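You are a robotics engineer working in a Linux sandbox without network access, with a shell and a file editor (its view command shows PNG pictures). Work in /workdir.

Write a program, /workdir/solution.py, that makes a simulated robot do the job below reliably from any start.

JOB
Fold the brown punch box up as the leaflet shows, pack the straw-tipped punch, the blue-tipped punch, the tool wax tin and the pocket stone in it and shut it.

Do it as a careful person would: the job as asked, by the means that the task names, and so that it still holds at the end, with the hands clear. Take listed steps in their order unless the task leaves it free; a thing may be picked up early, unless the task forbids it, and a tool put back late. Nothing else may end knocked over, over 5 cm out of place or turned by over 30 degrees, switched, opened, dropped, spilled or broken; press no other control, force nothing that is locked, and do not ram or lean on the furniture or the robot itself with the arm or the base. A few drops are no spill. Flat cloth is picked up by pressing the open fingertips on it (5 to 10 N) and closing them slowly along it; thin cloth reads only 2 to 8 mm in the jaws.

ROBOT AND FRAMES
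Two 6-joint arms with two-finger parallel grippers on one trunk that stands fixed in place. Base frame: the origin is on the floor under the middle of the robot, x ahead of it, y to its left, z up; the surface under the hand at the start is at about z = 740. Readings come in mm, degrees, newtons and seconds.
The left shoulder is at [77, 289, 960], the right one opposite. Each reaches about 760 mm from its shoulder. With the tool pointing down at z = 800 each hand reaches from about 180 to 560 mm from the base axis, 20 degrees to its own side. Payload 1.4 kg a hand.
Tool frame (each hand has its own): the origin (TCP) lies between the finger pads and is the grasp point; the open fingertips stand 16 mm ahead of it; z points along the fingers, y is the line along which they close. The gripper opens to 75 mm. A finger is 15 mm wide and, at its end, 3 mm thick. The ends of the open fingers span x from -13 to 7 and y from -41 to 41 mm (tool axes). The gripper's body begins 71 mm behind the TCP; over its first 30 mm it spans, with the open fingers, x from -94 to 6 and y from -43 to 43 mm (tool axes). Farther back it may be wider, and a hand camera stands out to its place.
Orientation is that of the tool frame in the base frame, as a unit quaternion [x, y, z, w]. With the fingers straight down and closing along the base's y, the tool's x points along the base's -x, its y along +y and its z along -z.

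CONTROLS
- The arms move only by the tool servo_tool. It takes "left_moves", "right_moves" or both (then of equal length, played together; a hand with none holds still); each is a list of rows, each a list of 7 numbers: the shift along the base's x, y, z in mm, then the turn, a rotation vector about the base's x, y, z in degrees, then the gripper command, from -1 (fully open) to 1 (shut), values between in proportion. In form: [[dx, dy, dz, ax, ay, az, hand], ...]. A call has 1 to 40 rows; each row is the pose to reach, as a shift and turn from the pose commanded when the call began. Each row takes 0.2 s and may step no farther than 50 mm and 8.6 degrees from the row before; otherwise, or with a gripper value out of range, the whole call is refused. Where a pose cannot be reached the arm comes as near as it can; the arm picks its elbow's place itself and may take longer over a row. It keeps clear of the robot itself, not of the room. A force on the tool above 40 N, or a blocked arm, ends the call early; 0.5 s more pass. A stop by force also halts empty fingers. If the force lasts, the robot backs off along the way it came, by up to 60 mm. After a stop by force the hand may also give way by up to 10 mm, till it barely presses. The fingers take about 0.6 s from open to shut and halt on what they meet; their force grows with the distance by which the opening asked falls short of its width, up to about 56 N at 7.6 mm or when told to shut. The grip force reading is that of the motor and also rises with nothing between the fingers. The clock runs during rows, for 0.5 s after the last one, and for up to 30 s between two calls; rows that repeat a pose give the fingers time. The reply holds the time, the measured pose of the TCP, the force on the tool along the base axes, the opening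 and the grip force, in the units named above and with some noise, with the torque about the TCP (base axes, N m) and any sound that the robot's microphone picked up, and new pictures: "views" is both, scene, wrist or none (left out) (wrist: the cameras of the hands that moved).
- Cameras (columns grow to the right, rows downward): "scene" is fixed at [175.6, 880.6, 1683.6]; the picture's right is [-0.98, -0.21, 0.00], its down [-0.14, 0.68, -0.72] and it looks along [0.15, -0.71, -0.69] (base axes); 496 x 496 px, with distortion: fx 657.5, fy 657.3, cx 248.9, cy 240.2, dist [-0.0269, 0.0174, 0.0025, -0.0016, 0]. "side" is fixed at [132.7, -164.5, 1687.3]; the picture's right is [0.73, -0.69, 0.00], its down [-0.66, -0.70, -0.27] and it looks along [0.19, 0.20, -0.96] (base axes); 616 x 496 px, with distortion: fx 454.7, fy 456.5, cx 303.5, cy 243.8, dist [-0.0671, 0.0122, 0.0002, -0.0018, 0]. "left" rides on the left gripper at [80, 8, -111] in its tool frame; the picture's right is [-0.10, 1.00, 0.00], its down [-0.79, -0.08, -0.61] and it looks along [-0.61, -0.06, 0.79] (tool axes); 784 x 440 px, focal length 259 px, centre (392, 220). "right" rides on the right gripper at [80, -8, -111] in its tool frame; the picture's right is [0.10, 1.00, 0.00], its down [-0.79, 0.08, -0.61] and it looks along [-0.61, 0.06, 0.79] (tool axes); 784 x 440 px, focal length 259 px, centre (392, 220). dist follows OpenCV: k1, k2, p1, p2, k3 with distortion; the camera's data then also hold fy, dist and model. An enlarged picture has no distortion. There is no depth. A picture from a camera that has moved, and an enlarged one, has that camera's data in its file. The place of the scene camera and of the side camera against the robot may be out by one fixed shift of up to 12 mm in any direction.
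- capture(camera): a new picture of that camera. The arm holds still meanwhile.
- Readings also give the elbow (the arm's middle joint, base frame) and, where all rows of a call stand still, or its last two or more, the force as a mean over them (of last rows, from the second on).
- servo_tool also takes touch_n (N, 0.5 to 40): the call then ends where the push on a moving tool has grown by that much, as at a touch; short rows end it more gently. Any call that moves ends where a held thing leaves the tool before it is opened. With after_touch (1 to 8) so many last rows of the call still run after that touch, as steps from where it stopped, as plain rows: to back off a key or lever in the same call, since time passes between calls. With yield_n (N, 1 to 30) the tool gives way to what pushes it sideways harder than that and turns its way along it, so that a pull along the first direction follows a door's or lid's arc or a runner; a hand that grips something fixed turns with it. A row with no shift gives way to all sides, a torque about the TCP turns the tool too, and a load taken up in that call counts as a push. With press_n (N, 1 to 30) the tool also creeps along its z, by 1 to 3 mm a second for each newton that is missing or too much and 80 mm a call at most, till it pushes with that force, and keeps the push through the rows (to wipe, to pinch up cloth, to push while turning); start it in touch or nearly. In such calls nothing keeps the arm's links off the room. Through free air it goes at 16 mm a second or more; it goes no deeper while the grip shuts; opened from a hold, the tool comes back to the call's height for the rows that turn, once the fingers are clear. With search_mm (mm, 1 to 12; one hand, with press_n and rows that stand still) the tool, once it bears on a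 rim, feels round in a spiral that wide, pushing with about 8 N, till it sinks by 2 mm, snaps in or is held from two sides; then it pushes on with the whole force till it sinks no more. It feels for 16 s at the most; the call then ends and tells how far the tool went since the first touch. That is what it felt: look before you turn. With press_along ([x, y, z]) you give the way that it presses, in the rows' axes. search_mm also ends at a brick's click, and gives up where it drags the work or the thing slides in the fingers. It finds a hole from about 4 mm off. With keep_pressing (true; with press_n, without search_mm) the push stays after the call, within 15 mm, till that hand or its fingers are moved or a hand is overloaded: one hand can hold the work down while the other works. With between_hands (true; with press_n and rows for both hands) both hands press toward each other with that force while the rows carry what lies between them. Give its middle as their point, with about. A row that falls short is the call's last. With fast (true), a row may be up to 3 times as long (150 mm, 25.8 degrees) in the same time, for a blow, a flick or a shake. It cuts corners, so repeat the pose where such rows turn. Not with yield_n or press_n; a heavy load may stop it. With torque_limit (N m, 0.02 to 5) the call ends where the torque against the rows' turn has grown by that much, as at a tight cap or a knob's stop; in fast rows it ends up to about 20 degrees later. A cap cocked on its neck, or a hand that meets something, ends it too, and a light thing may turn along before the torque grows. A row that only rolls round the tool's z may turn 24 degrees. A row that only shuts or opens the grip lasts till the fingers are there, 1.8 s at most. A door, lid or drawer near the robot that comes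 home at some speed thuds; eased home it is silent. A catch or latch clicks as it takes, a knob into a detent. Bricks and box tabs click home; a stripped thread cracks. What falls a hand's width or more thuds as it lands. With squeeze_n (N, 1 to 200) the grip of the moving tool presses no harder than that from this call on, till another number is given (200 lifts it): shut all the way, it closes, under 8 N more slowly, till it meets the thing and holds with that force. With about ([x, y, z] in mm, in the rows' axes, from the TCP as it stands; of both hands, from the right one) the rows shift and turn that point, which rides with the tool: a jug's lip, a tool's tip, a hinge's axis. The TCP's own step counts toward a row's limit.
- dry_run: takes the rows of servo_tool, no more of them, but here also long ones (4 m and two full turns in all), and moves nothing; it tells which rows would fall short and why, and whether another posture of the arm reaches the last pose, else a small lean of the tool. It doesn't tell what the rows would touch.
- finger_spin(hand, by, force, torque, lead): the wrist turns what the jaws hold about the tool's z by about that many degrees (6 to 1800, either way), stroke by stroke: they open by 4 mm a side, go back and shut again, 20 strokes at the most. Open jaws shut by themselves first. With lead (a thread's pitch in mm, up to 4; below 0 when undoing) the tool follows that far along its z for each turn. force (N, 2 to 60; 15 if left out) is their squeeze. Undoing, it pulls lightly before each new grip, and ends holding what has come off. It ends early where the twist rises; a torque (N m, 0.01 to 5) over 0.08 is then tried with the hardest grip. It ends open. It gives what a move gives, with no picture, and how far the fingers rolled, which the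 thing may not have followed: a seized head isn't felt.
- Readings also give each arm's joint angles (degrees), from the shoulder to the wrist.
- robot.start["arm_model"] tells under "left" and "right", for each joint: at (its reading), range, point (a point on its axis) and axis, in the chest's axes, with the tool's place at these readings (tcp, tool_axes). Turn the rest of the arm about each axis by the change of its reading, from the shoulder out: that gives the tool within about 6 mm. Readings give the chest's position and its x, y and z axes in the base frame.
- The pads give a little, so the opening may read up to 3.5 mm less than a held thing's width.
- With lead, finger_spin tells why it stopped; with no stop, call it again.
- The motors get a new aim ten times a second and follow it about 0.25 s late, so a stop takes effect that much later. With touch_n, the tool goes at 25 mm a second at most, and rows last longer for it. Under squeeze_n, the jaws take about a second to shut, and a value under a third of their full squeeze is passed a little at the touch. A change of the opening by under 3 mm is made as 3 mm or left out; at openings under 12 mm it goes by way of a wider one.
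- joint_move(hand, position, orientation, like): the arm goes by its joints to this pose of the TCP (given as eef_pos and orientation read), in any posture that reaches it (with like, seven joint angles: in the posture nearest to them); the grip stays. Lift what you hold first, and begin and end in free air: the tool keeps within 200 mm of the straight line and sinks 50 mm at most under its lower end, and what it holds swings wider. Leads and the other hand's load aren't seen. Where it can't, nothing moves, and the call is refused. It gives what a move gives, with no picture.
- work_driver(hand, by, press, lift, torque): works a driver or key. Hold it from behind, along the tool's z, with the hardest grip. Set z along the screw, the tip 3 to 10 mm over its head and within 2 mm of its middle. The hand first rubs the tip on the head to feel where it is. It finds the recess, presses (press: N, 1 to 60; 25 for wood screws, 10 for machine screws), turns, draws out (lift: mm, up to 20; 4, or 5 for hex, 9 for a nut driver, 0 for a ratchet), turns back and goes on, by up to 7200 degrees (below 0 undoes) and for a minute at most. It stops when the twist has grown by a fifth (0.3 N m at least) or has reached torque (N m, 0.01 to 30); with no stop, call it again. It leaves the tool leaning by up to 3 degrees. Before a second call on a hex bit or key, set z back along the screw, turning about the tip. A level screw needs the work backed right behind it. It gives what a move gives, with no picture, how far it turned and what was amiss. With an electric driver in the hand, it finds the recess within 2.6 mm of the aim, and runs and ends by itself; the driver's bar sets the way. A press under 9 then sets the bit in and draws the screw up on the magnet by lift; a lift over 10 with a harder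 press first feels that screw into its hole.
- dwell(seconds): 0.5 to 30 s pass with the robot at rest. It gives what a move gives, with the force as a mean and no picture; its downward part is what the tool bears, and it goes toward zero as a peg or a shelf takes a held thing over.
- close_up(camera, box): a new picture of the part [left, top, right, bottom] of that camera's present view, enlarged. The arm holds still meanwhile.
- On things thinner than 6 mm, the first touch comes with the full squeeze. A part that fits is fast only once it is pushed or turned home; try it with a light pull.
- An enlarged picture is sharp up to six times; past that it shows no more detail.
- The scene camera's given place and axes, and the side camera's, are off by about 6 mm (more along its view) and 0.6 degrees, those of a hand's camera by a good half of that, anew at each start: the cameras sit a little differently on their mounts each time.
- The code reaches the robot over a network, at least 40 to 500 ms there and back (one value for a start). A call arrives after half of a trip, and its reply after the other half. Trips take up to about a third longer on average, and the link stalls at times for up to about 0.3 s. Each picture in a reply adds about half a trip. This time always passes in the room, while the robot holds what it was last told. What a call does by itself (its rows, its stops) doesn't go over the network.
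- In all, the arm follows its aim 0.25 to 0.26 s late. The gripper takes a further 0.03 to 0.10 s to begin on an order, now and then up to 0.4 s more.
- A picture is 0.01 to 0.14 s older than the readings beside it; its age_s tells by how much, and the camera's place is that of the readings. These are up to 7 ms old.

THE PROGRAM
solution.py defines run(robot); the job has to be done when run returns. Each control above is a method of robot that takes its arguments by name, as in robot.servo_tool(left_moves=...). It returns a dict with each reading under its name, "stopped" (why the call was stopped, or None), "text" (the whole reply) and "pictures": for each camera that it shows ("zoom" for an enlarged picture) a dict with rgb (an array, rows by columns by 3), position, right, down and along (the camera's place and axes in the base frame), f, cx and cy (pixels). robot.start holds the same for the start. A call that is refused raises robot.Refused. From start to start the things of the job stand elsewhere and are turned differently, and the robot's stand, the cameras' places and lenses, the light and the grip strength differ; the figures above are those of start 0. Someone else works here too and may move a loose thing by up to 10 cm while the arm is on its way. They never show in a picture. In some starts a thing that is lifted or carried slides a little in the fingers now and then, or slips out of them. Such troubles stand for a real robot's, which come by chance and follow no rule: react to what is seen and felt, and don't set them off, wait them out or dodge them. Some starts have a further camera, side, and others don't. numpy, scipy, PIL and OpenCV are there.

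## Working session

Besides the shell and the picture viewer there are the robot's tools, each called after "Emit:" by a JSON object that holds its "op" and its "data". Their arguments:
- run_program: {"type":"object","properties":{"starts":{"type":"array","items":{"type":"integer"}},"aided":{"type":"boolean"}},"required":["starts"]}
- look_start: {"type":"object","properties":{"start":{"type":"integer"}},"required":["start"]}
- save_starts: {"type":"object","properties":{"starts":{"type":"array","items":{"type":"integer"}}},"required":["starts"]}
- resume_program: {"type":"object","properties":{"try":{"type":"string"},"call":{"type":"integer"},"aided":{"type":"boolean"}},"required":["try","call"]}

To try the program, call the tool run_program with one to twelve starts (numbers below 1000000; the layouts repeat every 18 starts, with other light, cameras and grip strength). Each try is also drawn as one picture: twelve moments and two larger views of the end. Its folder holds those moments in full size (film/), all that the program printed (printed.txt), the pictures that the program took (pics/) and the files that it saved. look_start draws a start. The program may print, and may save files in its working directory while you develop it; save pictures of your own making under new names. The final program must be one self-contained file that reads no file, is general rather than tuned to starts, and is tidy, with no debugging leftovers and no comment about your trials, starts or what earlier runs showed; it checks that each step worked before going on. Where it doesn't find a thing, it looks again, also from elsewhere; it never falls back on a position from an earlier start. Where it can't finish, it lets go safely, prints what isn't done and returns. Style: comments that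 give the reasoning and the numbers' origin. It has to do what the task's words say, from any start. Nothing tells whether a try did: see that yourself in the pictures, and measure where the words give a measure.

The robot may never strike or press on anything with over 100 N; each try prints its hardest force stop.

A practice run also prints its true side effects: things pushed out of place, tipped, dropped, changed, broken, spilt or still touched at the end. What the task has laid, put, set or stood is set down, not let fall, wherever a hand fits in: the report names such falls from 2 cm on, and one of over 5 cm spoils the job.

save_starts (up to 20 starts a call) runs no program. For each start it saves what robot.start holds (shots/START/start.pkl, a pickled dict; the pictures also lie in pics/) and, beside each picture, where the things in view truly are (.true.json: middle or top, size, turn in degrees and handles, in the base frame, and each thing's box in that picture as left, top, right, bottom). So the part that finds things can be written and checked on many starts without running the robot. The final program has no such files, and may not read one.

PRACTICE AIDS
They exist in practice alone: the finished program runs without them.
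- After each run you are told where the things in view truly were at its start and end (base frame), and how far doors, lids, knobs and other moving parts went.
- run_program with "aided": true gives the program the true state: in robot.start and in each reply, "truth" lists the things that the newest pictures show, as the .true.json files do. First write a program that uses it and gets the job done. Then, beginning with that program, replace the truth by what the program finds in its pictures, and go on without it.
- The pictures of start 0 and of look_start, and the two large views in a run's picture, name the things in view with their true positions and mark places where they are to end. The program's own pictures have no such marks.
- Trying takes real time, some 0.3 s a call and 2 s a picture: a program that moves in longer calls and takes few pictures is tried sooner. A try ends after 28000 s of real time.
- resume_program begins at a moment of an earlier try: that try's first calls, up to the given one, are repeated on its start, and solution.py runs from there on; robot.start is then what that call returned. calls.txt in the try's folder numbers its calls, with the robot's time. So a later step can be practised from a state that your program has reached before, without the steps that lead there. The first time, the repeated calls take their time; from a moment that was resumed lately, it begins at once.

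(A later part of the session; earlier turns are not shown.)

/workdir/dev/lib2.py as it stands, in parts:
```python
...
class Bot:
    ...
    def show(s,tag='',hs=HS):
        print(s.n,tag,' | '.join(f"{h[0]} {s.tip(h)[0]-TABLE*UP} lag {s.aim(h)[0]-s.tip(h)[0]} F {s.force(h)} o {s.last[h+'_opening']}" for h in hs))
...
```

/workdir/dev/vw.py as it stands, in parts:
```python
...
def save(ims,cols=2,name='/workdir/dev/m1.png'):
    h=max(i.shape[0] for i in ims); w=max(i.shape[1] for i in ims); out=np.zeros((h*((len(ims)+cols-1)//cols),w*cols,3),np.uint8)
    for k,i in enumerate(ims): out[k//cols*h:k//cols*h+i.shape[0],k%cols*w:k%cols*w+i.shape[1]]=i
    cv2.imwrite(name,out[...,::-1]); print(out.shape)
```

Emit:
{"op": "run_program", "data": {"starts": [59,56,57,58,60,61,62,63,64,65]}}

```text
start 59: the program ran to its end; ended at 1321 s after 672 calls; force stops 0; side effects: none; picture: runs/103_start59/film.png
truly, at the start (base frame, mm): brown punch box middle [508.0, -148.0, 741.0], turned 55.0 degrees; straw-tipped punch middle [411.0, 84.0, 749.0], turned 12.0 degrees; brown punch box inside top [506.0, -147.0, 743.0], turned 55.0 degrees; blue-tipped punch middle [547.0, 95.0, 748.0], turned -145.0 degrees; tool wax tin middle [525.0, -419.0, 749.0], turned 170.0 degrees; pocket stone middle [440.0, -368.0, 748.0], turned 64.0 degrees; brown punch box left back ear middle [381.0, -180.0, 741.0], turned to 0.0 degrees (shut 90.0, open 0.0); brown punch box left side middle [451.0, -230.0, 741.0], turned to -0.0 degrees (shut 90.0, open 0.0); brown punch box left lid wing middle [317.0, -123.0, 741.0], turned to 0.0 degrees (shut 90.0, open 0.0); folded blue t-shirt middle [540.0, 458.0, 769.0], turned -89.0 degrees; brown punch box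 left front ear middle [525.0, -280.0, 741.0], turned to -0.0 degrees (shut 90.0, open 0.0); folded blue t-shirt middle [536.0, 448.0, 749.0], turned -91.0 degrees; brown punch box back wall middle [437.0, -99.0, 741.0], turned to -0.0 degrees (shut 90.0, open 0.0); brown punch box lid middle [370.0, -52.0, 741.0], turned to -0.0 degrees (shut 90.0, open 0.0); brown punch box lid flap middle [306.0, -8.0, 741.0], turned to 0.0 degrees (shut 90.0, open 0.0); brown punch box front wall middle [579.0, -198.0, 741.0], turned to -0.0 degrees (shut 90.0, open 0.0)
truly, at the end (base frame, mm): brown punch box middle [393.0, -54.0, 741.0], turned -2.0 degrees; straw-tipped punch middle [399.0, -8.0, 752.0], turned -4.0 degrees; brown punch box inside top [393.0, -52.0, 743.0], turned -2.0 degrees; blue-tipped punch middle [393.0, -34.0, 751.0], turned -17.0 degrees; tool wax tin middle [352.0, -68.0, 752.0], turned -128.0 degrees; pocket stone middle [413.0, -83.0, 751.0], turned -2.0 degrees; brown punch box wall top middle [390.0, -115.0, 787.0], turned to 81.2 degrees (shut 90.0, open 0.0); brown punch box front wall middle [390.0, -118.0, 764.0], turned to 89.4 degrees (shut 90.0, open 0.0); brown punch box inner wall middle [391.0, -111.0, 765.0], turned to 97.8 degrees (shut 90.0, open 0.0); brown punch box lid flap middle [391.0, -107.0, 762.0], turned to 83.8 degrees (shut 90.0, open 0.0); brown punch box right front ear middle [438.0, -117.0, 764.0], turned to 89.6 degrees (shut 90.0, open 0.0); brown punch box left front ear middle [343.0, -113.0, 764.0], turned to 89.6 degrees (shut 90.0, open 0.0); brown punch box back wall middle [395.0, 11.0, 764.0], turned to 87.4 degrees (shut 90.0, open 0.0); brown punch box lid middle [393.0, -47.0, 783.0], turned to 95.8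 degrees (shut 90.0, open 0.0); brown punch box left back ear middle [344.0, 9.0, 764.0], turned to 89.4 degrees (shut 90.0, open 0.0); brown punch box right back ear middle [446.0, 5.0, 764.0], turned to 89.4 degrees (shut 90.0, open 0.0)
truly, parts that move: brown punch box left back ear turns from 90 (shut) to 0 (open) degrees: 0 at the start, -68.9 to 159.5 on the way, 89.4 at the end; brown punch box left side turns from 90 (shut) to 0 (open) degrees: -0 at the start, -0.1 to 157.9 on the way, 90.1 at the end; brown punch box left lid wing turns from 90 (shut) to 0 (open) degrees: 0 at the start, -0.1 to 156 on the way, 87.7 at the end; brown punch box left front ear turns from 90 (shut) to 0 (open) degrees: -0 at the start, -68.9 to 142.4 on the way, 89.6 at the end; brown punch box back wall turns from 90 (shut) to 0 (open) degrees: -0 at the start, -0.9 to 90.7 on the way, 87.4 at the end; brown punch box lid turns from 90 (shut) to 0 (open) degrees: -0 at the start, -0.1 to 95.8 on the way, 95.8 at the end; brown punch box lid flap turns from 90 (shut) to 0 (open) degrees: 0 at the start, -15 to 128.1 on the way, 83.8 at the end; brown punch box front wall turns from 90 (shut) to 0 (open) degrees: -0 at the start, -0.6 to 90.6 on the way, 89.4 at the end
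The box is folded, packed and shut.

start 56: the program ran to its end; ended at 375 s after 222 calls; force stops 0; side effects: none; picture: runs/103_start56/film.png
truly, at the start (base frame, mm): brown punch box middle [408.0, -72.0, 741.0], turned -94.0 degrees; straw-tipped punch middle [448.0, 144.0, 749.0], turned -144.0 degrees; brown punch box inside top [409.0, -72.0, 743.0], turned -94.0 degrees; blue-tipped punch middle [622.0, 100.0, 748.0], turned 5.0 degrees; tool wax tin middle [414.0, -290.0, 749.0], turned -63.0 degrees; pocket stone middle [538.0, -364.0, 748.0], turned 60.0 degrees; brown punch box left front ear middle [325.0, 33.0, 741.0], turned to -0.0 degrees (shut 90.0, open 0.0); brown punch box left side middle [414.0, 27.0, 741.0], turned to -0.0 degrees (shut 90.0, open 0.0); brown punch box right front ear middle [312.0, -165.0, 741.0], turned to -0.0 degrees (shut 90.0, open 0.0); brown punch box front wall middle [321.0, -66.0, 741.0], turned to -0.0 degrees (shut 90.0, open 0.0); brown punch box wall top middle [295.0, -64.0, 741.0], turned to -0.0 degrees (shut 90.0, open 0.0); brown punch box inner wall middle [270.0, -62.0, 741.0], turned to -0.0 degrees (shut 90.0, open 0.0); brown punch box right side middle [401.0, -171.0, 741.0], turned to -0.0 degrees (shut 90.0, open 0.0); brown punch box left back ear middle [500.0, 21.0, 741.0], turned to 0.0 degrees (shut 90.0, open 0.0); brown punch box right back ear middle [487.0, -176.0, 741.0], turned to 0.0 degrees (shut 90.0, open 0.0); brown punch box back wall middle [494.0, -78.0, 741.0], turned to -0.0 degrees (shut 90.0, open 0.0)
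truly, at the end (base frame, mm): brown punch box middle [395.0, -54.0, 742.0], turned -161.0 degrees; straw-tipped punch middle [421.0, 336.0, 749.0], turned 179.0 degrees; brown punch box inside top [396.0, -56.0, 743.0], turned -161.0 degrees; blue-tipped punch middle [517.0, 265.0, 748.0], turned 90.0 degrees; tool wax tin middle [330.0, -341.0, 749.0], turned -63.0 degrees; pocket stone middle [538.0, -364.0, 748.0], turned 60.0 degrees; brown punch box left front ear middle [459.0, 63.0, 742.0], turned to 0.1 degrees (shut 90.0, open 0.0); brown punch box back wall middle [424.0, -136.0, 742.0], turned to -0.0 degrees (shut 90.0, open 0.0); brown punch box left back ear middle [517.0, -103.0, 742.0], turned to 0.0 degrees (shut 90.0, open 0.0); brown punch box lid middle [451.0, -213.0, 742.0], turned to 0.0 degrees (shut 90.0, open 0.0); brown punch box left lid wing middle [535.0, -186.0, 742.0], turned to 0.0 degrees (shut 90.0, open 0.0); brown punch box wall top middle [358.0, 53.0, 742.0], turned to -0.0 degrees (shut 90.0, open 0.0); brown punch box front wall middle [367.0, 28.0, 742.0], turned to 0.0 degrees (shut 90.0, open 0.0); brown punch box left side middle [489.0, -21.0, 742.0], turned to -0.0 degrees (shut 90.0, open 0.0); brown punch box inner wall middle [350.0, 77.0, 742.0], turned to -0.0 degrees (shut 90.0, open 0.0); brown punch box right back ear middle [330.0, -168.0, 742.0], turned to 0.0 degrees (shut 90.0, open 0.0)
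truly, parts that move: brown punch box left front ear turns from 90 (shut) to 0 (open) degrees: -0 at the start, -0 to 0.1 on the way, 0.1 at the end; brown punch box left side turns from 90 (shut) to 0 (open) degrees: -0 at the start, -0 to -0 on the way, -0 at the end; brown punch box right front ear turns from 90 (shut) to 0 (open) degrees: -0 at the start, -0 to 0.2 on the way, 0.2 at the end; brown punch box front wall turns from 90 (shut) to 0 (open) degrees: -0 at the start, -0 to -0 on the way, 0 at the end; brown punch box wall top turns from 90 (shut) to 0 (open) degrees: -0 at the start, -0 to -0 on the way, -0 at the end; brown punch box inner wall turns from 90 (shut) to 0 (open) degrees: -0 at the start, -0 to -0 on the way, -0 at the end; brown punch box right side turns from 90 (shut) to 0 (open) degrees: -0 at the start, -0 to -0 on the way, -0 at the end; brown punch box left back ear turns from 90 (shut) to 0 (open) degrees: 0 at the start, 0 to 0 on the way, 0 at the end
Stuck: the box cannot be made out. Not done: folding the box, packing it, shutting it.

start 57: the program ran to its end; ended at 1309 s after 619 calls; force stops 0; side effects: none; picture: runs/103_start57/film.png
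truly, at the start (base frame, mm): brown punch box middle [367.0, 12.0, 741.0], turned -94.0 degrees; straw-tipped punch middle [419.0, 197.0, 749.0], turned -135.0 degrees; brown punch box inside top [368.0, 11.0, 743.0], turned -94.0 degrees; blue-tipped punch middle [286.0, 191.0, 748.0], turned 124.0 degrees; tool wax tin middle [283.0, -168.0, 749.0], turned 2.0 degrees; pocket stone middle [380.0, -162.0, 748.0], turned -86.0 degrees; brown punch box right front ear middle [270.0, -80.0, 741.0], turned to -0.0 degrees (shut 90.0, open 0.0); brown punch box right side middle [359.0, -87.0, 741.0], turned to -0.0 degrees (shut 90.0, open 0.0); brown punch box right back ear middle [445.0, -94.0, 741.0], turned to 0.0 degrees (shut 90.0, open 0.0); brown punch box front wall middle [280.0, 18.0, 741.0], turned to -0.0 degrees (shut 90.0, open 0.0); brown punch box wall top middle [254.0, 20.0, 741.0], turned to -0.0 degrees (shut 90.0, open 0.0); brown punch box left front ear middle [285.0, 117.0, 741.0], turned to -0.0 degrees (shut 90.0, open 0.0); brown punch box inner wall middle [229.0, 22.0, 741.0], turned to 0.0 degrees (shut 90.0, open 0.0); brown punch box left side middle [374.0, 110.0, 741.0], turned to -0.0 degrees (shut 90.0, open 0.0); brown punch box back wall middle [453.0, 5.0, 741.0], turned to -0.0 degrees (shut 90.0, open 0.0); brown punch box right lid wing middle [530.0, -90.0, 741.0], turned to 0.0 degrees (shut 90.0, open 0.0)
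truly, at the end (base frame, mm): brown punch box middle [393.0, -52.0, 741.0], turned -2.0 degrees; straw-tipped punch middle [391.0, -4.0, 752.0], turned 4.0 degrees; brown punch box inside top [393.0, -51.0, 743.0], turned -2.0 degrees; blue-tipped punch middle [396.0, -30.0, 751.0], turned 167.0 degrees; tool wax tin middle [355.0, -77.0, 752.0], turned 61.0 degrees; pocket stone middle [419.0, -83.0, 751.0], turned -2.0 degrees; brown punch box wall top middle [392.0, -113.0, 787.0], turned to 83.7 degrees (shut 90.0, open 0.0); brown punch box front wall middle [392.0, -117.0, 764.0], turned to 89.4 degrees (shut 90.0, open 0.0); brown punch box inner wall middle [392.0, -110.0, 765.0], turned to 95.3 degrees (shut 90.0, open 0.0); brown punch box lid flap middle [392.0, -105.0, 762.0], turned to 83.7 degrees (shut 90.0, open 0.0); brown punch box right front ear middle [440.0, -115.0, 764.0], turned to 89.6 degrees (shut 90.0, open 0.0); brown punch box left front ear middle [344.0, -112.0, 764.0], turned to 89.6 degrees (shut 90.0, open 0.0); brown punch box back wall middle [395.0, 13.0, 764.0], turned to 87.4 degrees (shut 90.0, open 0.0); brown punch box lid middle [393.0, -45.0, 783.0], turned to 95.8 degrees (shut 90.0, open 0.0); brown punch box left back ear middle [344.0, 10.0, 764.0], turned to 89.4 degrees (shut 90.0, open 0.0); brown punch box right back ear middle [446.0, 7.0, 764.0], turned to 89.4 degrees (shut 90.0, open 0.0)
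truly, parts that move: brown punch box right front ear turns from 90 (shut) to 0 (open) degrees: -0 at the start, -73 to 145.7 on the way, 89.6 at the end; brown punch box right side turns from 90 (shut) to 0 (open) degrees: -0 at the start, -0 to 159.1 on the way, 90 at the end; brown punch box right back ear turns from 90 (shut) to 0 (open) degrees: 0 at the start, -73 to 159 on the way, 89.4 at the end; brown punch box front wall turns from 90 (shut) to 0 (open) degrees: -0 at the start, -0.3 to 90.6 on the way, 89.4 at the end; brown punch box wall top turns from 90 (shut) to 0 (open) degrees: -0 at the start, -0 to 97.7 on the way, 83.7 at the end; brown punch box left front ear turns from 90 (shut) to 0 (open) degrees: -0 at the start, -73.6 to 144.9 on the way, 89.6 at the end; brown punch box inner wall turns from 90 (shut) to 0 (open) degrees: 0 at the start, 0 to 110.8 on the way, 95.3 at the end; brown punch box left side turns from 90 (shut) to 0 (open) degrees: -0 at the start, -0 to 159.2 on the way, 90 at the end
The box is folded, packed and shut.

start 58: the program ran to its end; ended at 1322 s after 602 calls; force stops 0; side effects: none; picture: runs/103_start58/film.png
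truly, at the start (base frame, mm): brown punch box middle [325.0, -29.0, 741.0], turned -80.0 degrees; straw-tipped punch middle [389.0, 232.0, 749.0], turned 106.0 degrees; brown punch box inside top [327.0, -28.0, 743.0], turned -80.0 degrees; blue-tipped punch middle [245.0, 157.0, 748.0], turned -164.0 degrees; tool wax tin middle [327.0, -215.0, 749.0], turned -27.0 degrees; pocket stone middle [427.0, -262.0, 748.0], turned -49.0 degrees; brown punch box right side middle [342.0, -126.0, 741.0], turned to -0.0 degrees (shut 90.0, open 0.0); brown punch box right front ear middle [254.0, -141.0, 741.0], turned to -0.0 degrees (shut 90.0, open 0.0); brown punch box right back ear middle [427.0, -111.0, 741.0], turned to 0.0 degrees (shut 90.0, open 0.0); brown punch box left side middle [308.0, 69.0, 741.0], turned to -0.0 degrees (shut 90.0, open 0.0); brown punch box left back ear middle [393.0, 84.0, 741.0], turned to 0.0 degrees (shut 90.0, open 0.0); brown punch box front wall middle [239.0, -43.0, 741.0], turned to -0.0 degrees (shut 90.0, open 0.0); brown punch box left front ear middle [220.0, 54.0, 741.0], turned to -0.0 degrees (shut 90.0, open 0.0); brown punch box wall top middle [214.0, -48.0, 741.0], turned to -0.0 degrees (shut 90.0, open 0.0); brown punch box back wall middle [411.0, -14.0, 741.0], turned to -0.0 degrees (shut 90.0, open 0.0); brown punch box right lid wing middle [509.0, -87.0, 741.0], turned to 0.0 degrees (shut 90.0, open 0.0)
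truly, at the end (base frame, mm): brown punch box middle [389.0, -57.0, 741.0], turned -2.0 degrees; straw-tipped punch middle [385.0, -9.0, 752.0], turned 178.0 degrees; brown punch box inside top [389.0, -55.0, 743.0], turned -2.0 degrees; blue-tipped punch middle [390.0, -34.0, 751.0], turned 170.0 degrees; tool wax tin middle [350.0, -75.0, 752.0], turned 25.0 degrees; pocket stone middle [414.0, -87.0, 751.0], turned -2.0 degrees; brown punch box wall top middle [387.0, -118.0, 787.0], turned to 82.3 degrees (shut 90.0, open 0.0); brown punch box front wall middle [387.0, -121.0, 764.0], turned to 89.4 degrees (shut 90.0, open 0.0); brown punch box inner wall middle [387.0, -114.0, 765.0], turned to 96.7 degrees (shut 90.0, open 0.0); brown punch box lid flap middle [387.0, -110.0, 763.0], turned to 84.4 degrees (shut 90.0, open 0.0); brown punch box right front ear middle [435.0, -119.0, 764.0], turned to 89.6 degrees (shut 90.0, open 0.0); brown punch box left front ear middle [339.0, -116.0, 764.0], turned to 89.6 degrees (shut 90.0, open 0.0); brown punch box back wall middle [391.0, 8.0, 764.0], turned to 87.3 degrees (shut 90.0, open 0.0); brown punch box lid middle [389.0, -50.0, 784.0], turned to 95.2 degrees (shut 90.0, open 0.0); brown punch box left back ear middle [339.0, 5.0, 764.0], turned to 89.4 degrees (shut 90.0, open 0.0); brown punch box right back ear middle [441.0, 2.0, 764.0], turned to 89.4 degrees (shut 90.0, open 0.0)
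truly, parts that move: brown punch box right side turns from 90 (shut) to 0 (open) degrees: -0 at the start, -0 to 159.7 on the way, 90 at the end; brown punch box right front ear turns from 90 (shut) to 0 (open) degrees: -0 at the start, -75.2 to 147.8 on the way, 89.6 at the end; brown punch box right back ear turns from 90 (shut) to 0 (open) degrees: 0 at the start, -75.2 to 163.3 on the way, 89.4 at the end; brown punch box left side turns from 90 (shut) to 0 (open) degrees: -0 at the start, -0 to 158.7 on the way, 89.9 at the end; brown punch box left back ear turns from 90 (shut) to 0 (open) degrees: 0 at the start, -71.3 to 166.5 on the way, 89.4 at the end; brown punch box front wall turns from 90 (shut) to 0 (open) degrees: -0 at the start, -0 to 90.6 on the way, 89.4 at the end; brown punch box left front ear turns from 90 (shut) to 0 (open) degrees: -0 at the start, -71.3 to 144.6 on the way, 89.6 at the end; brown punch box wall top turns from 90 (shut) to 0 (open) degrees: -0 at the start, -0 to 98.3 on the way, 82.3 at the end
The box is folded, packed and shut.

start 60: the program ran to its end; ended at 1091 s after 610 calls; force stops 0; side effects: none; picture: runs/103_start60/film.png
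truly, at the start (base frame, mm): brown punch box middle [346.0, 38.0, 741.0], turned -110.0 degrees; straw-tipped punch middle [456.0, 266.0, 749.0], turned -3.0 degrees; brown punch box inside top [348.0, 37.0, 743.0], turned -110.0 degrees; blue-tipped punch middle [220.0, 195.0, 748.0], turned 55.0 degrees; tool wax tin middle [482.0, -200.0, 749.0], turned -138.0 degrees; pocket stone middle [383.0, -140.0, 748.0], turned 155.0 degrees; brown punch box left side middle [380.0, 131.0, 741.0], turned to -0.0 degrees (shut 90.0, open 0.0); brown punch box left front ear middle [295.0, 161.0, 741.0], turned to -0.0 degrees (shut 90.0, open 0.0); brown punch box right side middle [313.0, -55.0, 741.0], turned to -0.0 degrees (shut 90.0, open 0.0); brown punch box right back ear middle [394.0, -84.0, 741.0], turned to 0.0 degrees (shut 90.0, open 0.0); brown punch box left back ear middle [461.0, 102.0, 741.0], turned to 0.0 degrees (shut 90.0, open 0.0); brown punch box right front ear middle [229.0, -25.0, 741.0], turned to -0.0 degrees (shut 90.0, open 0.0); brown punch box front wall middle [265.0, 67.0, 741.0], turned to -0.0 degrees (shut 90.0, open 0.0); brown punch box wall top middle [240.0, 76.0, 741.0], turned to -0.0 degrees (shut 90.0, open 0.0); brown punch box inner wall middle [216.0, 84.0, 741.0], turned to 0.0 degrees (shut 90.0, open 0.0); brown punch box back wall middle [428.0, 9.0, 741.0], turned to -0.0 degrees (shut 90.0, open 0.0)
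truly, at the end (base frame, mm): brown punch box middle [384.0, -47.0, 741.0], turned -1.0 degrees; straw-tipped punch middle [386.0, 1.0, 752.0], turned -1.0 degrees; brown punch box inside top [384.0, -45.0, 743.0], turned -1.0 degrees; blue-tipped punch middle [383.0, -27.0, 751.0], turned 172.0 degrees; pocket stone middle [409.0, -76.0, 751.0], turned 179.0 degrees; brown punch box wall top middle [383.0, -108.0, 787.0], turned to 83.3 degrees (shut 90.0, open 0.0); brown punch box front wall middle [383.0, -111.0, 764.0], turned to 89.4 degrees (shut 90.0, open 0.0); brown punch box inner wall middle [383.0, -104.0, 765.0], turned to 95.8 degrees (shut 90.0, open 0.0); brown punch box lid flap middle [383.0, -99.0, 762.0], turned to 83.7 degrees (shut 90.0, open 0.0); brown punch box right front ear middle [430.0, -108.0, 764.0], turned to 89.6 degrees (shut 90.0, open 0.0); brown punch box left front ear middle [335.0, -107.0, 764.0], turned to 89.6 degrees (shut 90.0, open 0.0); brown punch box back wall middle [385.0, 18.0, 764.0], turned to 87.4 degrees (shut 90.0, open 0.0); brown punch box lid middle [384.0, -40.0, 783.0], turned to 95.8 degrees (shut 90.0, open 0.0); brown punch box left back ear middle [334.0, 15.0, 764.0], turned to 89.4 degrees (shut 90.0, open 0.0); brown punch box right back ear middle [436.0, 13.0, 764.0], turned to 89.4 degrees (shut 90.0, open 0.0); brown punch box right side middle [460.0, -48.0, 764.0], turned to 90.4 degrees (shut 90.0, open 0.0)
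truly, parts that move: brown punch box left side turns from 90 (shut) to 0 (open) degrees: -0 at the start, -0 to 160 on the way, 90.4 at the end; brown punch box left front ear turns from 90 (shut) to 0 (open) degrees: -0 at the start, -76.1 to 144.9 on the way, 89.6 at the end; brown punch box right side turns from 90 (shut) to 0 (open) degrees: -0 at the start, -0.1 to 158.4 on the way, 90.4 at the end; brown punch box right back ear turns from 90 (shut) to 0 (open) degrees: 0 at the start, -70.9 to 155.7 on the way, 89.4 at the end; brown punch box left back ear turns from 90 (shut) to 0 (open) degrees: 0 at the start, -76.1 to 163.6 on the way, 89.4 at the end; brown punch box right front ear turns from 90 (shut) to 0 (open) degrees: -0 at the start, -71 to 145.7 on the way, 89.6 at the end; brown punch box front wall turns from 90 (shut) to 0 (open) degrees: -0 at the start, -0 to 90.7 on the way, 89.4 at the end; brown punch box wall top turns from 90 (shut) to 0 (open) degrees: -0 at the start, -0 to 98.3 on the way, 83.3 at the end
The box is folded, packed and shut.

start 61: the program ran to its end; ended at 1049 s after 551 calls; force stops 0; side effects: none; picture: runs/103_start61/film.png
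truly, at the start (base frame, mm): brown punch box middle [479.0, 54.0, 741.0], turned -52.0 degrees; straw-tipped punch middle [531.0, 363.0, 749.0], turned -4.0 degrees; brown punch box inside top [480.0, 55.0, 743.0], turned -52.0 degrees; blue-tipped punch middle [424.0, 263.0, 748.0], turned 74.0 degrees; tool wax tin middle [476.0, -187.0, 749.0], turned 72.0 degrees; pocket stone middle [674.0, -196.0, 748.0], turned -16.0 degrees; folded blue t-shirt middle [540.0, 608.0, 769.0], turned -89.0 degrees; folded blue t-shirt middle [536.0, 598.0, 749.0], turned -91.0 degrees
truly, at the end (base frame, mm): brown punch box middle [391.0, -47.0, 741.0], turned -1.0 degrees; straw-tipped punch middle [390.0, 3.0, 752.0], turned 0.0 degrees; brown punch box inside top [391.0, -45.0, 743.0], turned -1.0 degrees; blue-tipped punch middle [394.0, -22.0, 751.0], turned -12.0 degrees; tool wax tin middle [354.0, -61.0, 752.0], turned 132.0 degrees; pocket stone middle [415.0, -74.0, 751.0], turned 0.0 degrees; brown punch box wall top middle [390.0, -108.0, 787.0], turned to 82.4 degrees (shut 90.0, open 0.0); brown punch box front wall middle [390.0, -111.0, 764.0], turned to 89.4 degrees (shut 90.0, open 0.0); brown punch box inner wall middle [390.0, -104.0, 765.0], turned to 96.6 degrees (shut 90.0, open 0.0); brown punch box lid flap middle [390.0, -99.0, 762.0], turned to 83.7 degrees (shut 90.0, open 0.0); brown punch box right front ear middle [438.0, -109.0, 764.0], turned to 89.6 degrees (shut 90.0, open 0.0); brown punch box left front ear middle [342.0, -107.0, 764.0], turned to 89.6 degrees (shut 90.0, open 0.0); brown punch box back wall middle [392.0, 18.0, 764.0], turned to 87.4 degrees (shut 90.0, open 0.0); brown punch box lid middle [391.0, -40.0, 783.0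], turned to 95.8 degrees (shut 90.0, open 0.0); brown punch box left back ear middle [341.0, 15.0, 764.0], turned to 89.4 degrees (shut 90.0, open 0.0); brown punch box right back ear middle [443.0, 13.0, 764.0], turned to 89.4 degrees (shut 90.0, open 0.0)
truly, parts that move: brown punch box left side turns from 90 (shut) to 0 (open) degrees: -0 at the start, -0 to 159 on the way, 90.4 at the end; brown punch box right front ear turns from 90 (shut) to 0 (open) degrees: -0 at the start, -66.5 to 145.1 on the way, 89.6 at the end; brown punch box inner wall turns from 90 (shut) to 0 (open) degrees: 0 at the start, 0 to 110.2 on the way, 96.6 at the end; brown punch box wall top turns from 90 (shut) to 0 (open) degrees: -0 at the start, -0 to 98.4 on the way, 82.4 at the end; brown punch box left front ear turns from 90 (shut) to 0 (open) degrees: -0 at the start, -72.7 to 145.4 on the way, 89.6 at the end; brown punch box left back ear turns from 90 (shut) to 0 (open) degrees: 0 at the start, -72.7 to 166 on the way, 89.4 at the end; brown punch box front wall turns from 90 (shut) to 0 (open) degrees: -0 at the start, -0 to 90.7 on the way, 89.4 at the end; brown punch box back wall turns from 90 (shut) to 0 (open) degrees: -0 at the start, -0.4 to 90.9 on the way, 87.4 at the end
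The box is folded, packed and shut.

start 62: the program ran to its end; ended at 1147 s after 629 calls; force stops 0; side effects: none; picture: runs/103_start62/film.png
truly, at the start (base frame, mm): brown punch box middle [432.0, 108.0, 741.0], turned 109.0 degrees; straw-tipped punch middle [285.0, 329.0, 749.0], turned 34.0 degrees; brown punch box inside top [430.0, 108.0, 743.0], turned 109.0 degrees; blue-tipped punch middle [279.0, 236.0, 748.0], turned -18.0 degrees; tool wax tin middle [378.0, -185.0, 749.0], turned -155.0 degrees; pocket stone middle [458.0, -149.0, 748.0], turned -146.0 degrees; brown punch box left lid wing middle [300.0, -32.0, 741.0], turned to 0.0 degrees (shut 90.0, open 0.0); brown punch box right back ear middle [318.0, 173.0, 741.0], turned to 0.0 degrees (shut 90.0, open 0.0); brown punch box right side middle [399.0, 202.0, 741.0], turned to -0.0 degrees (shut 90.0, open 0.0); brown punch box lid middle [273.0, 52.0, 741.0], turned to -0.0 degrees (shut 90.0, open 0.0); brown punch box lid flap middle [201.0, 27.0, 741.0], turned to 0.0 degrees (shut 90.0, open 0.0); brown punch box left back ear middle [384.0, -14.0, 741.0], turned to 0.0 degrees (shut 90.0, open 0.0); brown punch box right lid wing middle [241.0, 135.0, 741.0], turned to 0.0 degrees (shut 90.0, open 0.0); brown punch box back wall middle [350.0, 80.0, 741.0], turned to -0.0 degrees (shut 90.0, open 0.0); brown punch box right front ear middle [483.0, 231.0, 741.0], turned to -0.0 degrees (shut 90.0, open 0.0); brown punch box front wall middle [514.0, 137.0, 741.0], turned to -0.0 degrees (shut 90.0, open 0.0)
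truly, at the end (base frame, mm): brown punch box middle [388.0, -45.0, 741.0], turned -2.0 degrees; brown punch box inside top [388.0, -44.0, 743.0], turned -2.0 degrees; blue-tipped punch middle [394.0, -23.0, 751.0], turned -7.0 degrees; pocket stone middle [409.0, -73.0, 751.0], turned -1.0 degrees; brown punch box wall top middle [387.0, -106.0, 787.0], turned to 81.8 degrees (shut 90.0, open 0.0); brown punch box front wall middle [387.0, -110.0, 764.0], turned to 89.4 degrees (shut 90.0, open 0.0); brown punch box inner wall middle [387.0, -103.0, 765.0], turned to 97.2 degrees (shut 90.0, open 0.0); brown punch box lid flap middle [387.0, -98.0, 762.0], turned to 83.7 degrees (shut 90.0, open 0.0); brown punch box left front ear middle [339.0, -105.0, 764.0], turned to 89.6 degrees (shut 90.0, open 0.0); brown punch box back wall middle [390.0, 20.0, 764.0], turned to 87.4 degrees (shut 90.0, open 0.0); brown punch box lid middle [389.0, -38.0, 783.0], turned to 95.8 degrees (shut 90.0, open 0.0); brown punch box left back ear middle [339.0, 17.0, 764.0], turned to 89.4 degrees (shut 90.0, open 0.0); brown punch box right back ear middle [441.0, 14.0, 764.0], turned to 89.4 degrees (shut 90.0, open 0.0); brown punch box right side middle [465.0, -47.0, 764.0], turned to 89.9 degrees (shut 90.0, open 0.0); brown punch box right lid wing middle [461.0, -42.0, 766.0], turned to 87.7 degrees (shut 90.0, open 0.0); brown punch box left side middle [312.0, -43.0, 764.0], turned to 89.9 degrees (shut 90.0, open 0.0)
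truly, parts that move: brown punch box left lid wing turns from 90 (shut) to 0 (open) degrees: 0 at the start, -0.2 to 158 on the way, 87.7 at the end; brown punch box right back ear turns from 90 (shut) to 0 (open) degrees: 0 at the start, -72 to 163.3 on the way, 89.4 at the end; brown punch box right side turns from 90 (shut) to 0 (open) degrees: -0 at the start, -0.1 to 158.8 on the way, 89.9 at the end; brown punch box lid turns from 90 (shut) to 0 (open) degrees: -0 at the start, -0 to 95.8 on the way, 95.8 at the end; brown punch box lid flap turns from 90 (shut) to 0 (open) degrees: 0 at the start, -16.4 to 118.7 on the way, 83.7 at the end; brown punch box left back ear turns from 90 (shut) to 0 (open) degrees: 0 at the start, -73.5 to 167.9 on the way, 89.4 at the end; brown punch box right lid wing turns from 90 (shut) to 0 (open) degrees: 0 at the start, 0 to 159.3 on the way, 87.7 at the end; brown punch box back wall turns from 90 (shut) to 0 (open) degrees: -0 at the start, -0.5 to 91 on the way, 87.4 at the end
The box is folded, packed and shut.

start 63: the program ran to its end; ended at 1152 s after 632 calls; force stops 0; side effects: none; picture: runs/103_start63/film.png
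truly, at the start (base frame, mm): brown punch box middle [453.0, 1.0, 741.0], turned 81.0 degrees; straw-tipped punch middle [500.0, 252.0, 749.0], turned -103.0 degrees; brown punch box inside top [451.0, 1.0, 743.0], turned 81.0 degrees; blue-tipped punch middle [297.0, 197.0, 748.0], turned 41.0 degrees; tool wax tin middle [269.0, -198.0, 749.0], turned 26.0 degrees; pocket stone middle [450.0, -193.0, 748.0], turned 141.0 degrees; brown punch box right lid wing middle [297.0, 114.0, 741.0], turned to 0.0 degrees (shut 90.0, open 0.0); brown punch box left back ear middle [353.0, -84.0, 741.0], turned to 0.0 degrees (shut 90.0, open 0.0); brown punch box left lid wing middle [271.0, -61.0, 741.0], turned to 0.0 degrees (shut 90.0, open 0.0); brown punch box right back ear middle [383.0, 112.0, 741.0], turned to 0.0 degrees (shut 90.0, open 0.0); brown punch box lid middle [287.0, 26.0, 741.0], turned to -0.0 degrees (shut 90.0, open 0.0); brown punch box back wall middle [367.0, 14.0, 741.0], turned to -0.0 degrees (shut 90.0, open 0.0); brown punch box lid flap middle [211.0, 38.0, 741.0], turned to -0.0 degrees (shut 90.0, open 0.0); brown punch box left side middle [438.0, -97.0, 741.0], turned to -0.0 degrees (shut 90.0, open 0.0); brown punch box right side middle [468.0, 99.0, 741.0], turned to -0.0 degrees (shut 90.0, open 0.0); brown punch box left front ear middle [526.0, -111.0, 741.0], turned to -0.0 degrees (shut 90.0, open 0.0)
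truly, at the end (base frame, mm): brown punch box middle [379.0, -49.0, 741.0], turned -1.0 degrees; straw-tipped punch middle [379.0, 0.0, 752.0], turned 180.0 degrees; brown punch box inside top [379.0, -47.0, 743.0], turned -1.0 degrees; blue-tipped punch middle [381.0, -27.0, 751.0], turned -15.0 degrees; tool wax tin middle [340.0, -67.0, 752.0], turned 85.0 degrees; pocket stone middle [403.0, -78.0, 751.0], turned 179.0 degrees; brown punch box wall top middle [378.0, -110.0, 787.0], turned to 81.5 degrees (shut 90.0, open 0.0); brown punch box front wall middle [378.0, -113.0, 764.0], turned to 89.4 degrees (shut 90.0, open 0.0); brown punch box inner wall middle [378.0, -106.0, 765.0], turned to 97.5 degrees (shut 90.0, open 0.0); brown punch box lid flap middle [378.0, -101.0, 762.0], turned to 83.7 degrees (shut 90.0, open 0.0); brown punch box right front ear middle [426.0, -110.0, 764.0], turned to 89.6 degrees (shut 90.0, open 0.0); brown punch box left front ear middle [331.0, -109.0, 764.0], turned to 89.6 degrees (shut 90.0, open 0.0); brown punch box back wall middle [380.0, 17.0, 764.0], turned to 87.4 degrees (shut 90.0, open 0.0); brown punch box lid middle [379.0, -42.0, 783.0], turned to 95.8 degrees (shut 90.0, open 0.0); brown punch box left back ear middle [329.0, 13.0, 764.0], turned to 89.4 degrees (shut 90.0, open 0.0); brown punch box right side middle [456.0, -50.0, 764.0], turned to 90.4 degrees (shut 90.0, open 0.0)
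truly, parts that move: brown punch box right lid wing turns from 90 (shut) to 0 (open) degrees: 0 at the start, 0 to 159.4 on the way, 87.7 at the end; brown punch box left back ear turns from 90 (shut) to 0 (open) degrees: 0 at the start, -74.4 to 167.9 on the way, 89.4 at the end; brown punch box left lid wing turns from 90 (shut) to 0 (open) degrees: 0 at the start, -0.1 to 159.2 on the way, 87.7 at the end; brown punch box right back ear turns from 90 (shut) to 0 (open) degrees: 0 at the start, -68.5 to 161.7 on the way, 89.4 at the end; brown punch box lid turns from 90 (shut) to 0 (open) degrees: -0 at the start, -0 to 95.8 on the way, 95.8 at the end; brown punch box back wall turns from 90 (shut) to 0 (open) degrees: -0 at the start, -0.5 to 90.9 on the way, 87.4 at the end; brown punch box lid flap turns from 90 (shut) to 0 (open) degrees: -0 at the start, -16 to 121.1 on the way, 83.7 at the end; brown punch box left side turns from 90 (shut) to 0 (open) degrees: -0 at the start, -0.1 to 159.5 on the way, 90.5 at the end
The box is folded, packed and shut.

start 64: the program ran to its end; ended at 1204 s after 593 calls; force stops 0; side effects: none; picture: runs/103_start64/film.png
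truly, at the start (base frame, mm): brown punch box middle [365.0, -116.0, 741.0], turned -96.0 degrees; straw-tipped punch middle [334.0, 124.0, 749.0], turned -100.0 degrees; brown punch box inside top [367.0, -116.0, 743.0], turned -96.0 degrees; blue-tipped punch middle [551.0, 86.0, 748.0], turned 95.0 degrees; tool wax tin middle [321.0, -326.0, 749.0], turned 160.0 degrees; pocket stone middle [468.0, -298.0, 748.0], turned 130.0 degrees; brown punch box left front ear middle [287.0, -8.0, 741.0], turned to -0.0 degrees (shut 90.0, open 0.0); brown punch box right side middle [355.0, -214.0, 741.0], turned to -0.0 degrees (shut 90.0, open 0.0); brown punch box right back ear middle [440.0, -223.0, 741.0], turned to 0.0 degrees (shut 90.0, open 0.0); brown punch box left side middle [376.0, -17.0, 741.0], turned to -0.0 degrees (shut 90.0, open 0.0); brown punch box right front ear middle [266.0, -204.0, 741.0], turned to -0.0 degrees (shut 90.0, open 0.0); brown punch box wall top middle [253.0, -104.0, 741.0], turned to -0.0 degrees (shut 90.0, open 0.0); brown punch box front wall middle [279.0, -106.0, 741.0], turned to -0.0 degrees (shut 90.0, open 0.0); brown punch box inner wall middle [228.0, -101.0, 741.0], turned to 0.0 degrees (shut 90.0, open 0.0); brown punch box right lid wing middle [526.0, -222.0, 741.0], turned to 0.0 degrees (shut 90.0, open 0.0); brown punch box back wall middle [452.0, -125.0, 741.0], turned to -0.0 degrees (shut 90.0, open 0.0)
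truly, at the end (base frame, mm): brown punch box middle [390.0, -51.0, 741.0], turned -1.0 degrees; brown punch box inside top [390.0, -50.0, 743.0], turned -1.0 degrees; blue-tipped punch middle [397.0, -31.0, 751.0], turned 175.0 degrees; tool wax tin middle [350.0, -70.0, 752.0], turned -140.0 degrees; pocket stone middle [415.0, -82.0, 751.0], turned 179.0 degrees; brown punch box wall top middle [389.0, -112.0, 787.0], turned to 83.4 degrees (shut 90.0, open 0.0); brown punch box front wall middle [389.0, -116.0, 764.0], turned to 89.4 degrees (shut 90.0, open 0.0); brown punch box inner wall middle [389.0, -109.0, 765.0], turned to 95.7 degrees (shut 90.0, open 0.0); brown punch box lid flap middle [389.0, -104.0, 762.0], turned to 83.7 degrees (shut 90.0, open 0.0); brown punch box right front ear middle [437.0, -113.0, 764.0], turned to 89.6 degrees (shut 90.0, open 0.0); brown punch box left front ear middle [341.0, -112.0, 764.0], turned to 89.6 degrees (shut 90.0, open 0.0); brown punch box back wall middle [391.0, 14.0, 764.0], turned to 87.4 degrees (shut 90.0, open 0.0); brown punch box lid middle [390.0, -44.0, 783.0], turned to 95.8 degrees (shut 90.0, open 0.0); brown punch box left back ear middle [340.0, 10.0, 764.0], turned to 89.4 degrees (shut 90.0, open 0.0); brown punch box right back ear middle [442.0, 9.0, 764.0], turned to 89.4 degrees (shut 90.0, open 0.0); brown punch box right side middle [466.0, -52.0, 764.0], turned to 89.9 degrees (shut 90.0, open 0.0)
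truly, parts that move: brown punch box left front ear turns from 90 (shut) to 0 (open) degrees: -0 at the start, -70.6 to 146 on the way, 89.6 at the end; brown punch box right side turns from 90 (shut) to 0 (open) degrees: -0 at the start, -0 to 159.3 on the way, 89.9 at the end; brown punch box right back ear turns from 90 (shut) to 0 (open) degrees: 0 at the start, -73.7 to 154.7 on the way, 89.4 at the end; brown punch box left side turns from 90 (shut) to 0 (open) degrees: -0 at the start, -0 to 158.3 on the way, 89.9 at the end; brown punch box right front ear turns from 90 (shut) to 0 (open) degrees: -0 at the start, -73.7 to 148.6 on the way, 89.6 at the end; brown punch box wall top turns from 90 (shut) to 0 (open) degrees: -0 at the start, -0 to 98.2 on the way, 83.4 at the end; brown punch box front wall turns from 90 (shut) to 0 (open) degrees: -0 at the start, -0.5 to 90.5 on the way, 89.4 at the end; brown punch box inner wall turns from 90 (shut) to 0 (open) degrees: 0 at the start, 0 to 110.4 on the way, 95.7 at the end
The box is folded, packed and shut.

start 65: the program ran to its end; ended at 1083 s after 596 calls; force stops 0; side effects: none; picture: runs/103_start65/film.png
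truly, at the start (base frame, mm): brown punch box middle [456.0, -25.0, 741.0], turned -90.0 degrees; straw-tipped punch middle [485.0, 240.0, 749.0], turned -76.0 degrees; brown punch box inside top [458.0, -25.0, 743.0], turned -90.0 degrees; blue-tipped punch middle [365.0, 311.0, 748.0], turned 20.0 degrees; tool wax tin middle [508.0, -299.0, 749.0], turned -25.0 degrees; pocket stone middle [603.0, -172.0, 748.0], turned 55.0 degrees; brown punch box left front ear middle [367.0, 75.0, 741.0], turned to -0.0 degrees (shut 90.0, open 0.0); brown punch box inner wall middle [318.0, -24.0, 741.0], turned to 0.0 degrees (shut 90.0, open 0.0); brown punch box left side middle [457.0, 75.0, 741.0], turned to -0.0 degrees (shut 90.0, open 0.0); brown punch box wall top middle [343.0, -24.0, 741.0], turned to -0.0 degrees (shut 90.0, open 0.0); brown punch box front wall middle [369.0, -24.0, 741.0], turned to -0.0 degrees (shut 90.0, open 0.0); brown punch box left back ear middle [543.0, 74.0, 741.0], turned to 0.0 degrees (shut 90.0, open 0.0); brown punch box right front ear middle [366.0, -123.0, 741.0], turned to -0.0 degrees (shut 90.0, open 0.0); brown punch box back wall middle [543.0, -25.0, 741.0], turned to -0.0 degrees (shut 90.0, open 0.0); brown punch box right side middle [455.0, -124.0, 741.0], turned to -0.0 degrees (shut 90.0, open 0.0); brown punch box left lid wing middle [628.0, 63.0, 741.0], turned to 0.0 degrees (shut 90.0, open 0.0)
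truly, at the end (base frame, mm): brown punch box middle [385.0, -51.0, 741.0], turned -2.0 degrees; straw-tipped punch middle [388.0, -3.0, 752.0], turned 0.0 degrees; brown punch box inside top [385.0, -50.0, 743.0], turned -2.0 degrees; blue-tipped punch middle [391.0, -30.0, 751.0], turned -12.0 degrees; tool wax tin middle [344.0, -68.0, 752.0], turned 34.0 degrees; pocket stone middle [409.0, -79.0, 751.0], turned -3.0 degrees; brown punch box wall top middle [382.0, -112.0, 787.0], turned to 82.8 degrees (shut 90.0, open 0.0); brown punch box front wall middle [382.0, -116.0, 764.0], turned to 89.4 degrees (shut 90.0, open 0.0); brown punch box inner wall middle [383.0, -109.0, 765.0], turned to 96.2 degrees (shut 90.0, open 0.0); brown punch box lid flap middle [383.0, -104.0, 762.0], turned to 83.7 degrees (shut 90.0, open 0.0); brown punch box right front ear middle [430.0, -114.0, 764.0], turned to 89.6 degrees (shut 90.0, open 0.0); brown punch box left front ear middle [335.0, -110.0, 764.0], turned to 89.6 degrees (shut 90.0, open 0.0); brown punch box back wall middle [388.0, 14.0, 764.0], turned to 87.4 degrees (shut 90.0, open 0.0); brown punch box lid middle [385.0, -44.0, 783.0], turned to 95.8 degrees (shut 90.0, open 0.0); brown punch box left back ear middle [337.0, 12.0, 764.0], turned to 89.4 degrees (shut 90.0, open 0.0); brown punch box right back ear middle [438.0, 7.0, 764.0], turned to 89.4 degrees (shut 90.0, open 0.0)
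truly, parts that move: brown punch box left front ear turns from 90 (shut) to 0 (open) degrees: -0 at the start, -69.2 to 146.1 on the way, 89.6 at the end; brown punch box inner wall turns from 90 (shut) to 0 (open) degrees: 0 at the start, 0 to 110.8 on the way, 96.2 at the end; brown punch box left side turns from 90 (shut) to 0 (open) degrees: -0 at the start, -0 to 158 on the way, 90.6 at the end; brown punch box wall top turns from 90 (shut) to 0 (open) degrees: -0 at the start, -0 to 98.3 on the way, 82.8 at the end; brown punch box front wall turns from 90 (shut) to 0 (open) degrees: -0 at the start, -0 to 90.7 on the way, 89.4 at the end; brown punch box left back ear turns from 90 (shut) to 0 (open) degrees: 0 at the start, -69.2 to 168.7 on the way, 89.4 at the end; brown punch box right front ear turns from 90 (shut) to 0 (open) degrees: -0 at the start, -72.6 to 145.1 on the way, 89.6 at the end; brown punch box back wall turns from 90 (shut) to 0 (open) degrees: -0 at the start, -0.9 to 91 on the way, 87.4 at the end
The box is folded, packed and shut.
```

View /workdir/runs/103_start56/film.png

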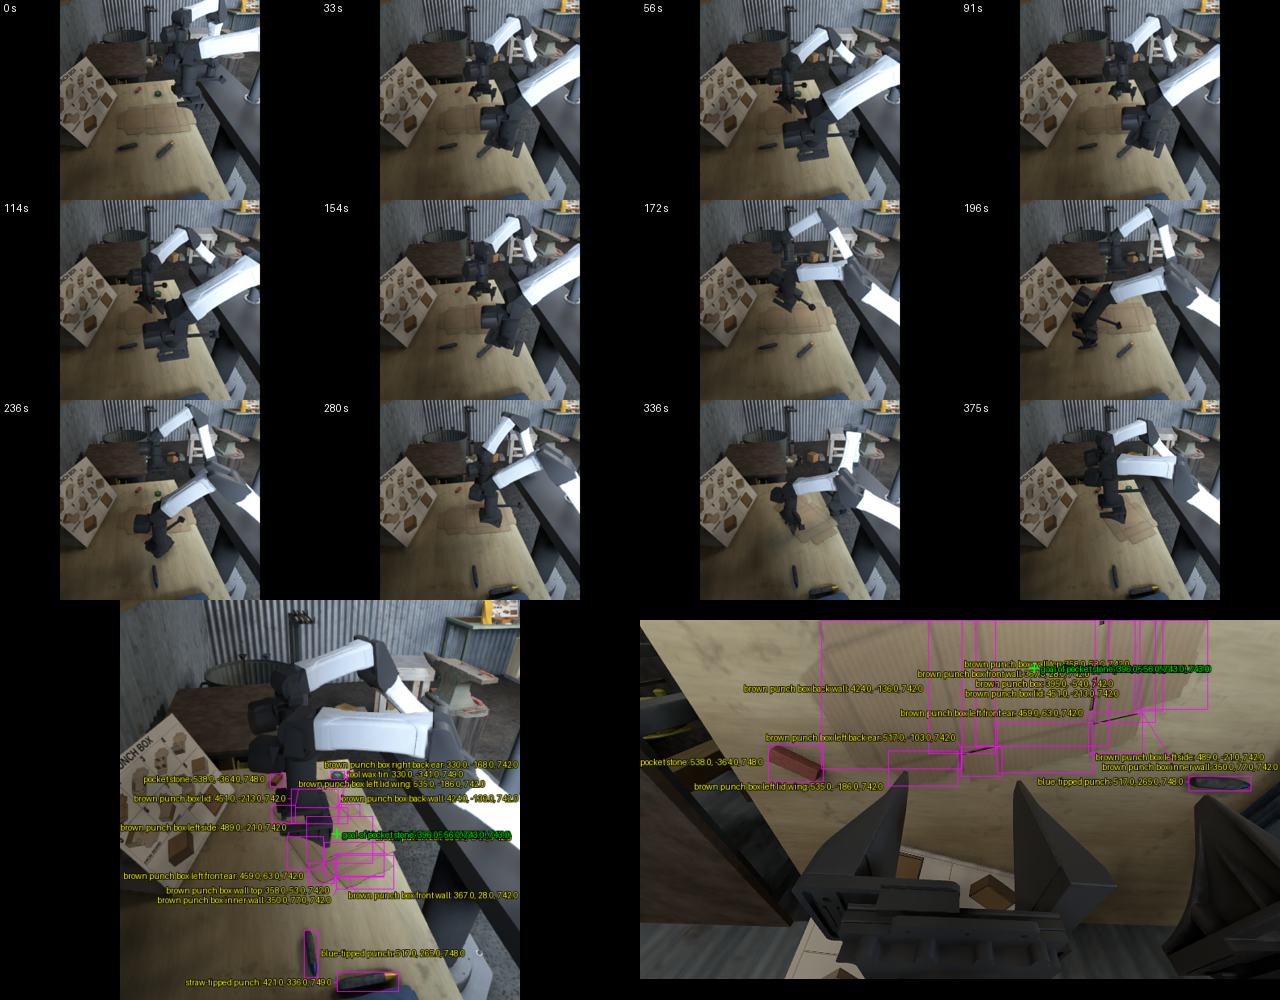

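```bash
cd /workdir; cat runs/103_start56/printed.txt; awk '{printf "%s %s %s; ",$1,$2,substr($4,1,5)}' runs/103_start56/calls.txt | cut -c1500-; echo; ls runs/103_start56/pics | tr '\n' ' ' | sed 's/\.json//g' | cut -c1500-
```

```text
Stuck: the box cannot be made out. Not done: folding the box, packing it, shutting it.
captu; 99 176.6 captu; 100 183.4 servo; 101 184.5 servo; 102 185.5 servo; 103 185.6 captu; 104 185.8 captu; 105 186.1 captu; 106 186.3 captu; 107 189.1 servo; 108 189.2 captu; 109 189.4 captu; 110 192.0 servo; 111 195.4 servo; 112 196.4 servo; 113 197.4 servo; 114 197.6 captu; 115 199.1 servo; 116 200.2 servo; 117 200.2 captu; 118 201.6 servo; 119 204.7 servo; 120 205.9 servo; 121 209.3 servo; 122 210.7 servo; 123 211.7 servo; 124 212.9 servo; 125 214.1 servo; 126 215.5 servo; 127 216.6 servo; 128 218.2 servo; 129 219.8 servo; 130 219.9 captu; 131 222.2 servo; 132 223.2 servo; 133 224.2 servo; 134 227.8 servo; 135 228.8 servo; 136 228.9 captu; 137 230.5 servo; 138 231.5 servo; 139 231.6 captu; 140 233.2 servo; 141 236.0 servo; 142 237.7 servo; 143 240.1 servo; 144 241.3 servo; 145 242.3 servo; 146 243.8 servo; 147 245.2 servo; 148 246.2 servo; 149 247.8 servo; 150 249.5 servo; 151 249.6 captu; 152 252.4 servo; 153 253.5 servo; 154 254.5 servo; 155 256.4 servo; 156 256.5 captu; 157 258.6 servo; 158 258.7 captu; 159 260.2 servo; 160 263.1 servo; 161 264.3 servo; 162 265.9 servo; 163 267.1 servo; 164 268.3 servo; 165 269.8 servo; 166 270.8 servo; 167 272.4 servo; 168 274.0 servo; 169 274.1 captu; 170 280.5 servo; 171 281.5 servo; 172 282.5 servo; 173 282.6 captu; 174 285.5 servo; 175 291.3 servo; 176 293.1 servo; 177 294.4 servo; 178 295.7 servo; 179 296.9 servo; 180 300.0 servo; 181 304.1 servo; 182 304.2 captu; 183 304.4 captu; 184 309.6 servo; 185 310.6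 servo; 186 310.8 captu; 187 310.9 captu; 188 315.8 servo; 189 316.9 servo; 190 317.0 captu; 191 317.2 captu; 192 326.8 servo; 193 327.9 servo; 194 328.9 servo; 195 329.0 captu; 196 331.9 servo; 197 335.6 servo; 198 337.1 servo; 199 338.3 servo; 200 339.6 servo; 201 341.7 servo; 202 346.7 servo; 203 347.7 servo; 204 348.9 servo; 205 349.0 captu; 206 349.2 captu; 207 354.1 servo; 208 355.2 servo; 209 356.3 servo; 210 356.4 captu; 211 356.6 captu; 212 361.7 servo; 213 362.8 servo; 214 362.9 captu; 215 363.1 captu; 216 368.4 servo; 217 369.4 servo; 218 370.4 servo; 219 370.5 captu; 220 370.7 captu; 221 374.2 servo; 222 375.2 servo; 

ight 109_right.png 112_left 112_left.png 113_right 113_right.png 115_left 115_left.png 116_right 116_right.png 121_left 121_left.png 122_right 122_right.png 123_scene 123_scene.png 124_side 124_side.png 126_left 126_left.png 127_right 127_right.png 133_left 133_left.png 136_left 136_left.png 150_left 150_left.png 157_left 157_left.png 160_left 160_left.png 174_left 174_left.png 179_right 179_right.png 181_right 181_right.png 193_right 193_right.png 198_right 198_right.png 208_left 208_left.png 209_right 209_right.png 212_left 212_left.png 213_right 213_right.png 217_left 217_left.png 218_right 218_right.png 222_right 222_right.png 233_left 233_left.png 234_right 234_right.png 239_left 239_left.png 240_right 240_right.png 243_left 243_left.png 244_right 244_right.png 248_left 248_left.png 249_right 249_right.png 
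```

```bash
cd /workdir; ls runs/103_start56/pics | grep png | head -12 | tr '\n' ' '; cat runs/103_start56/pics/208_left.json; python3 - <<'E'
from PIL import Image
import numpy as np
d='/workdir/runs/103_start56/pics/'
ims=[np.array(Image.open(d+n+'.png').convert('RGB')) for n in ('112_left','113_right','208_left','209_right')]
Image.fromarray(np.vstack([np.hstack(ims[:2]),np.hstack(ims[2:])])).save('/tmp/show.png')
E
```

```text
000_left.png 000_right.png 000_scene.png 000_side.png 003_left.png 004_right.png 006_left.png 007_right.png 010_left.png 011_right.png 013_left.png 014_right.png {"position": [306.6, 130.0, 988.4], "right": [0.083, 0.9963, -0.02], "down": [0.783, -0.0527, 0.6197], "along": [0.6164, -0.0671, -0.7845], "f": 258.9, "cx": 392.0, "cy": 220.0, "age_s": 0.039}
```

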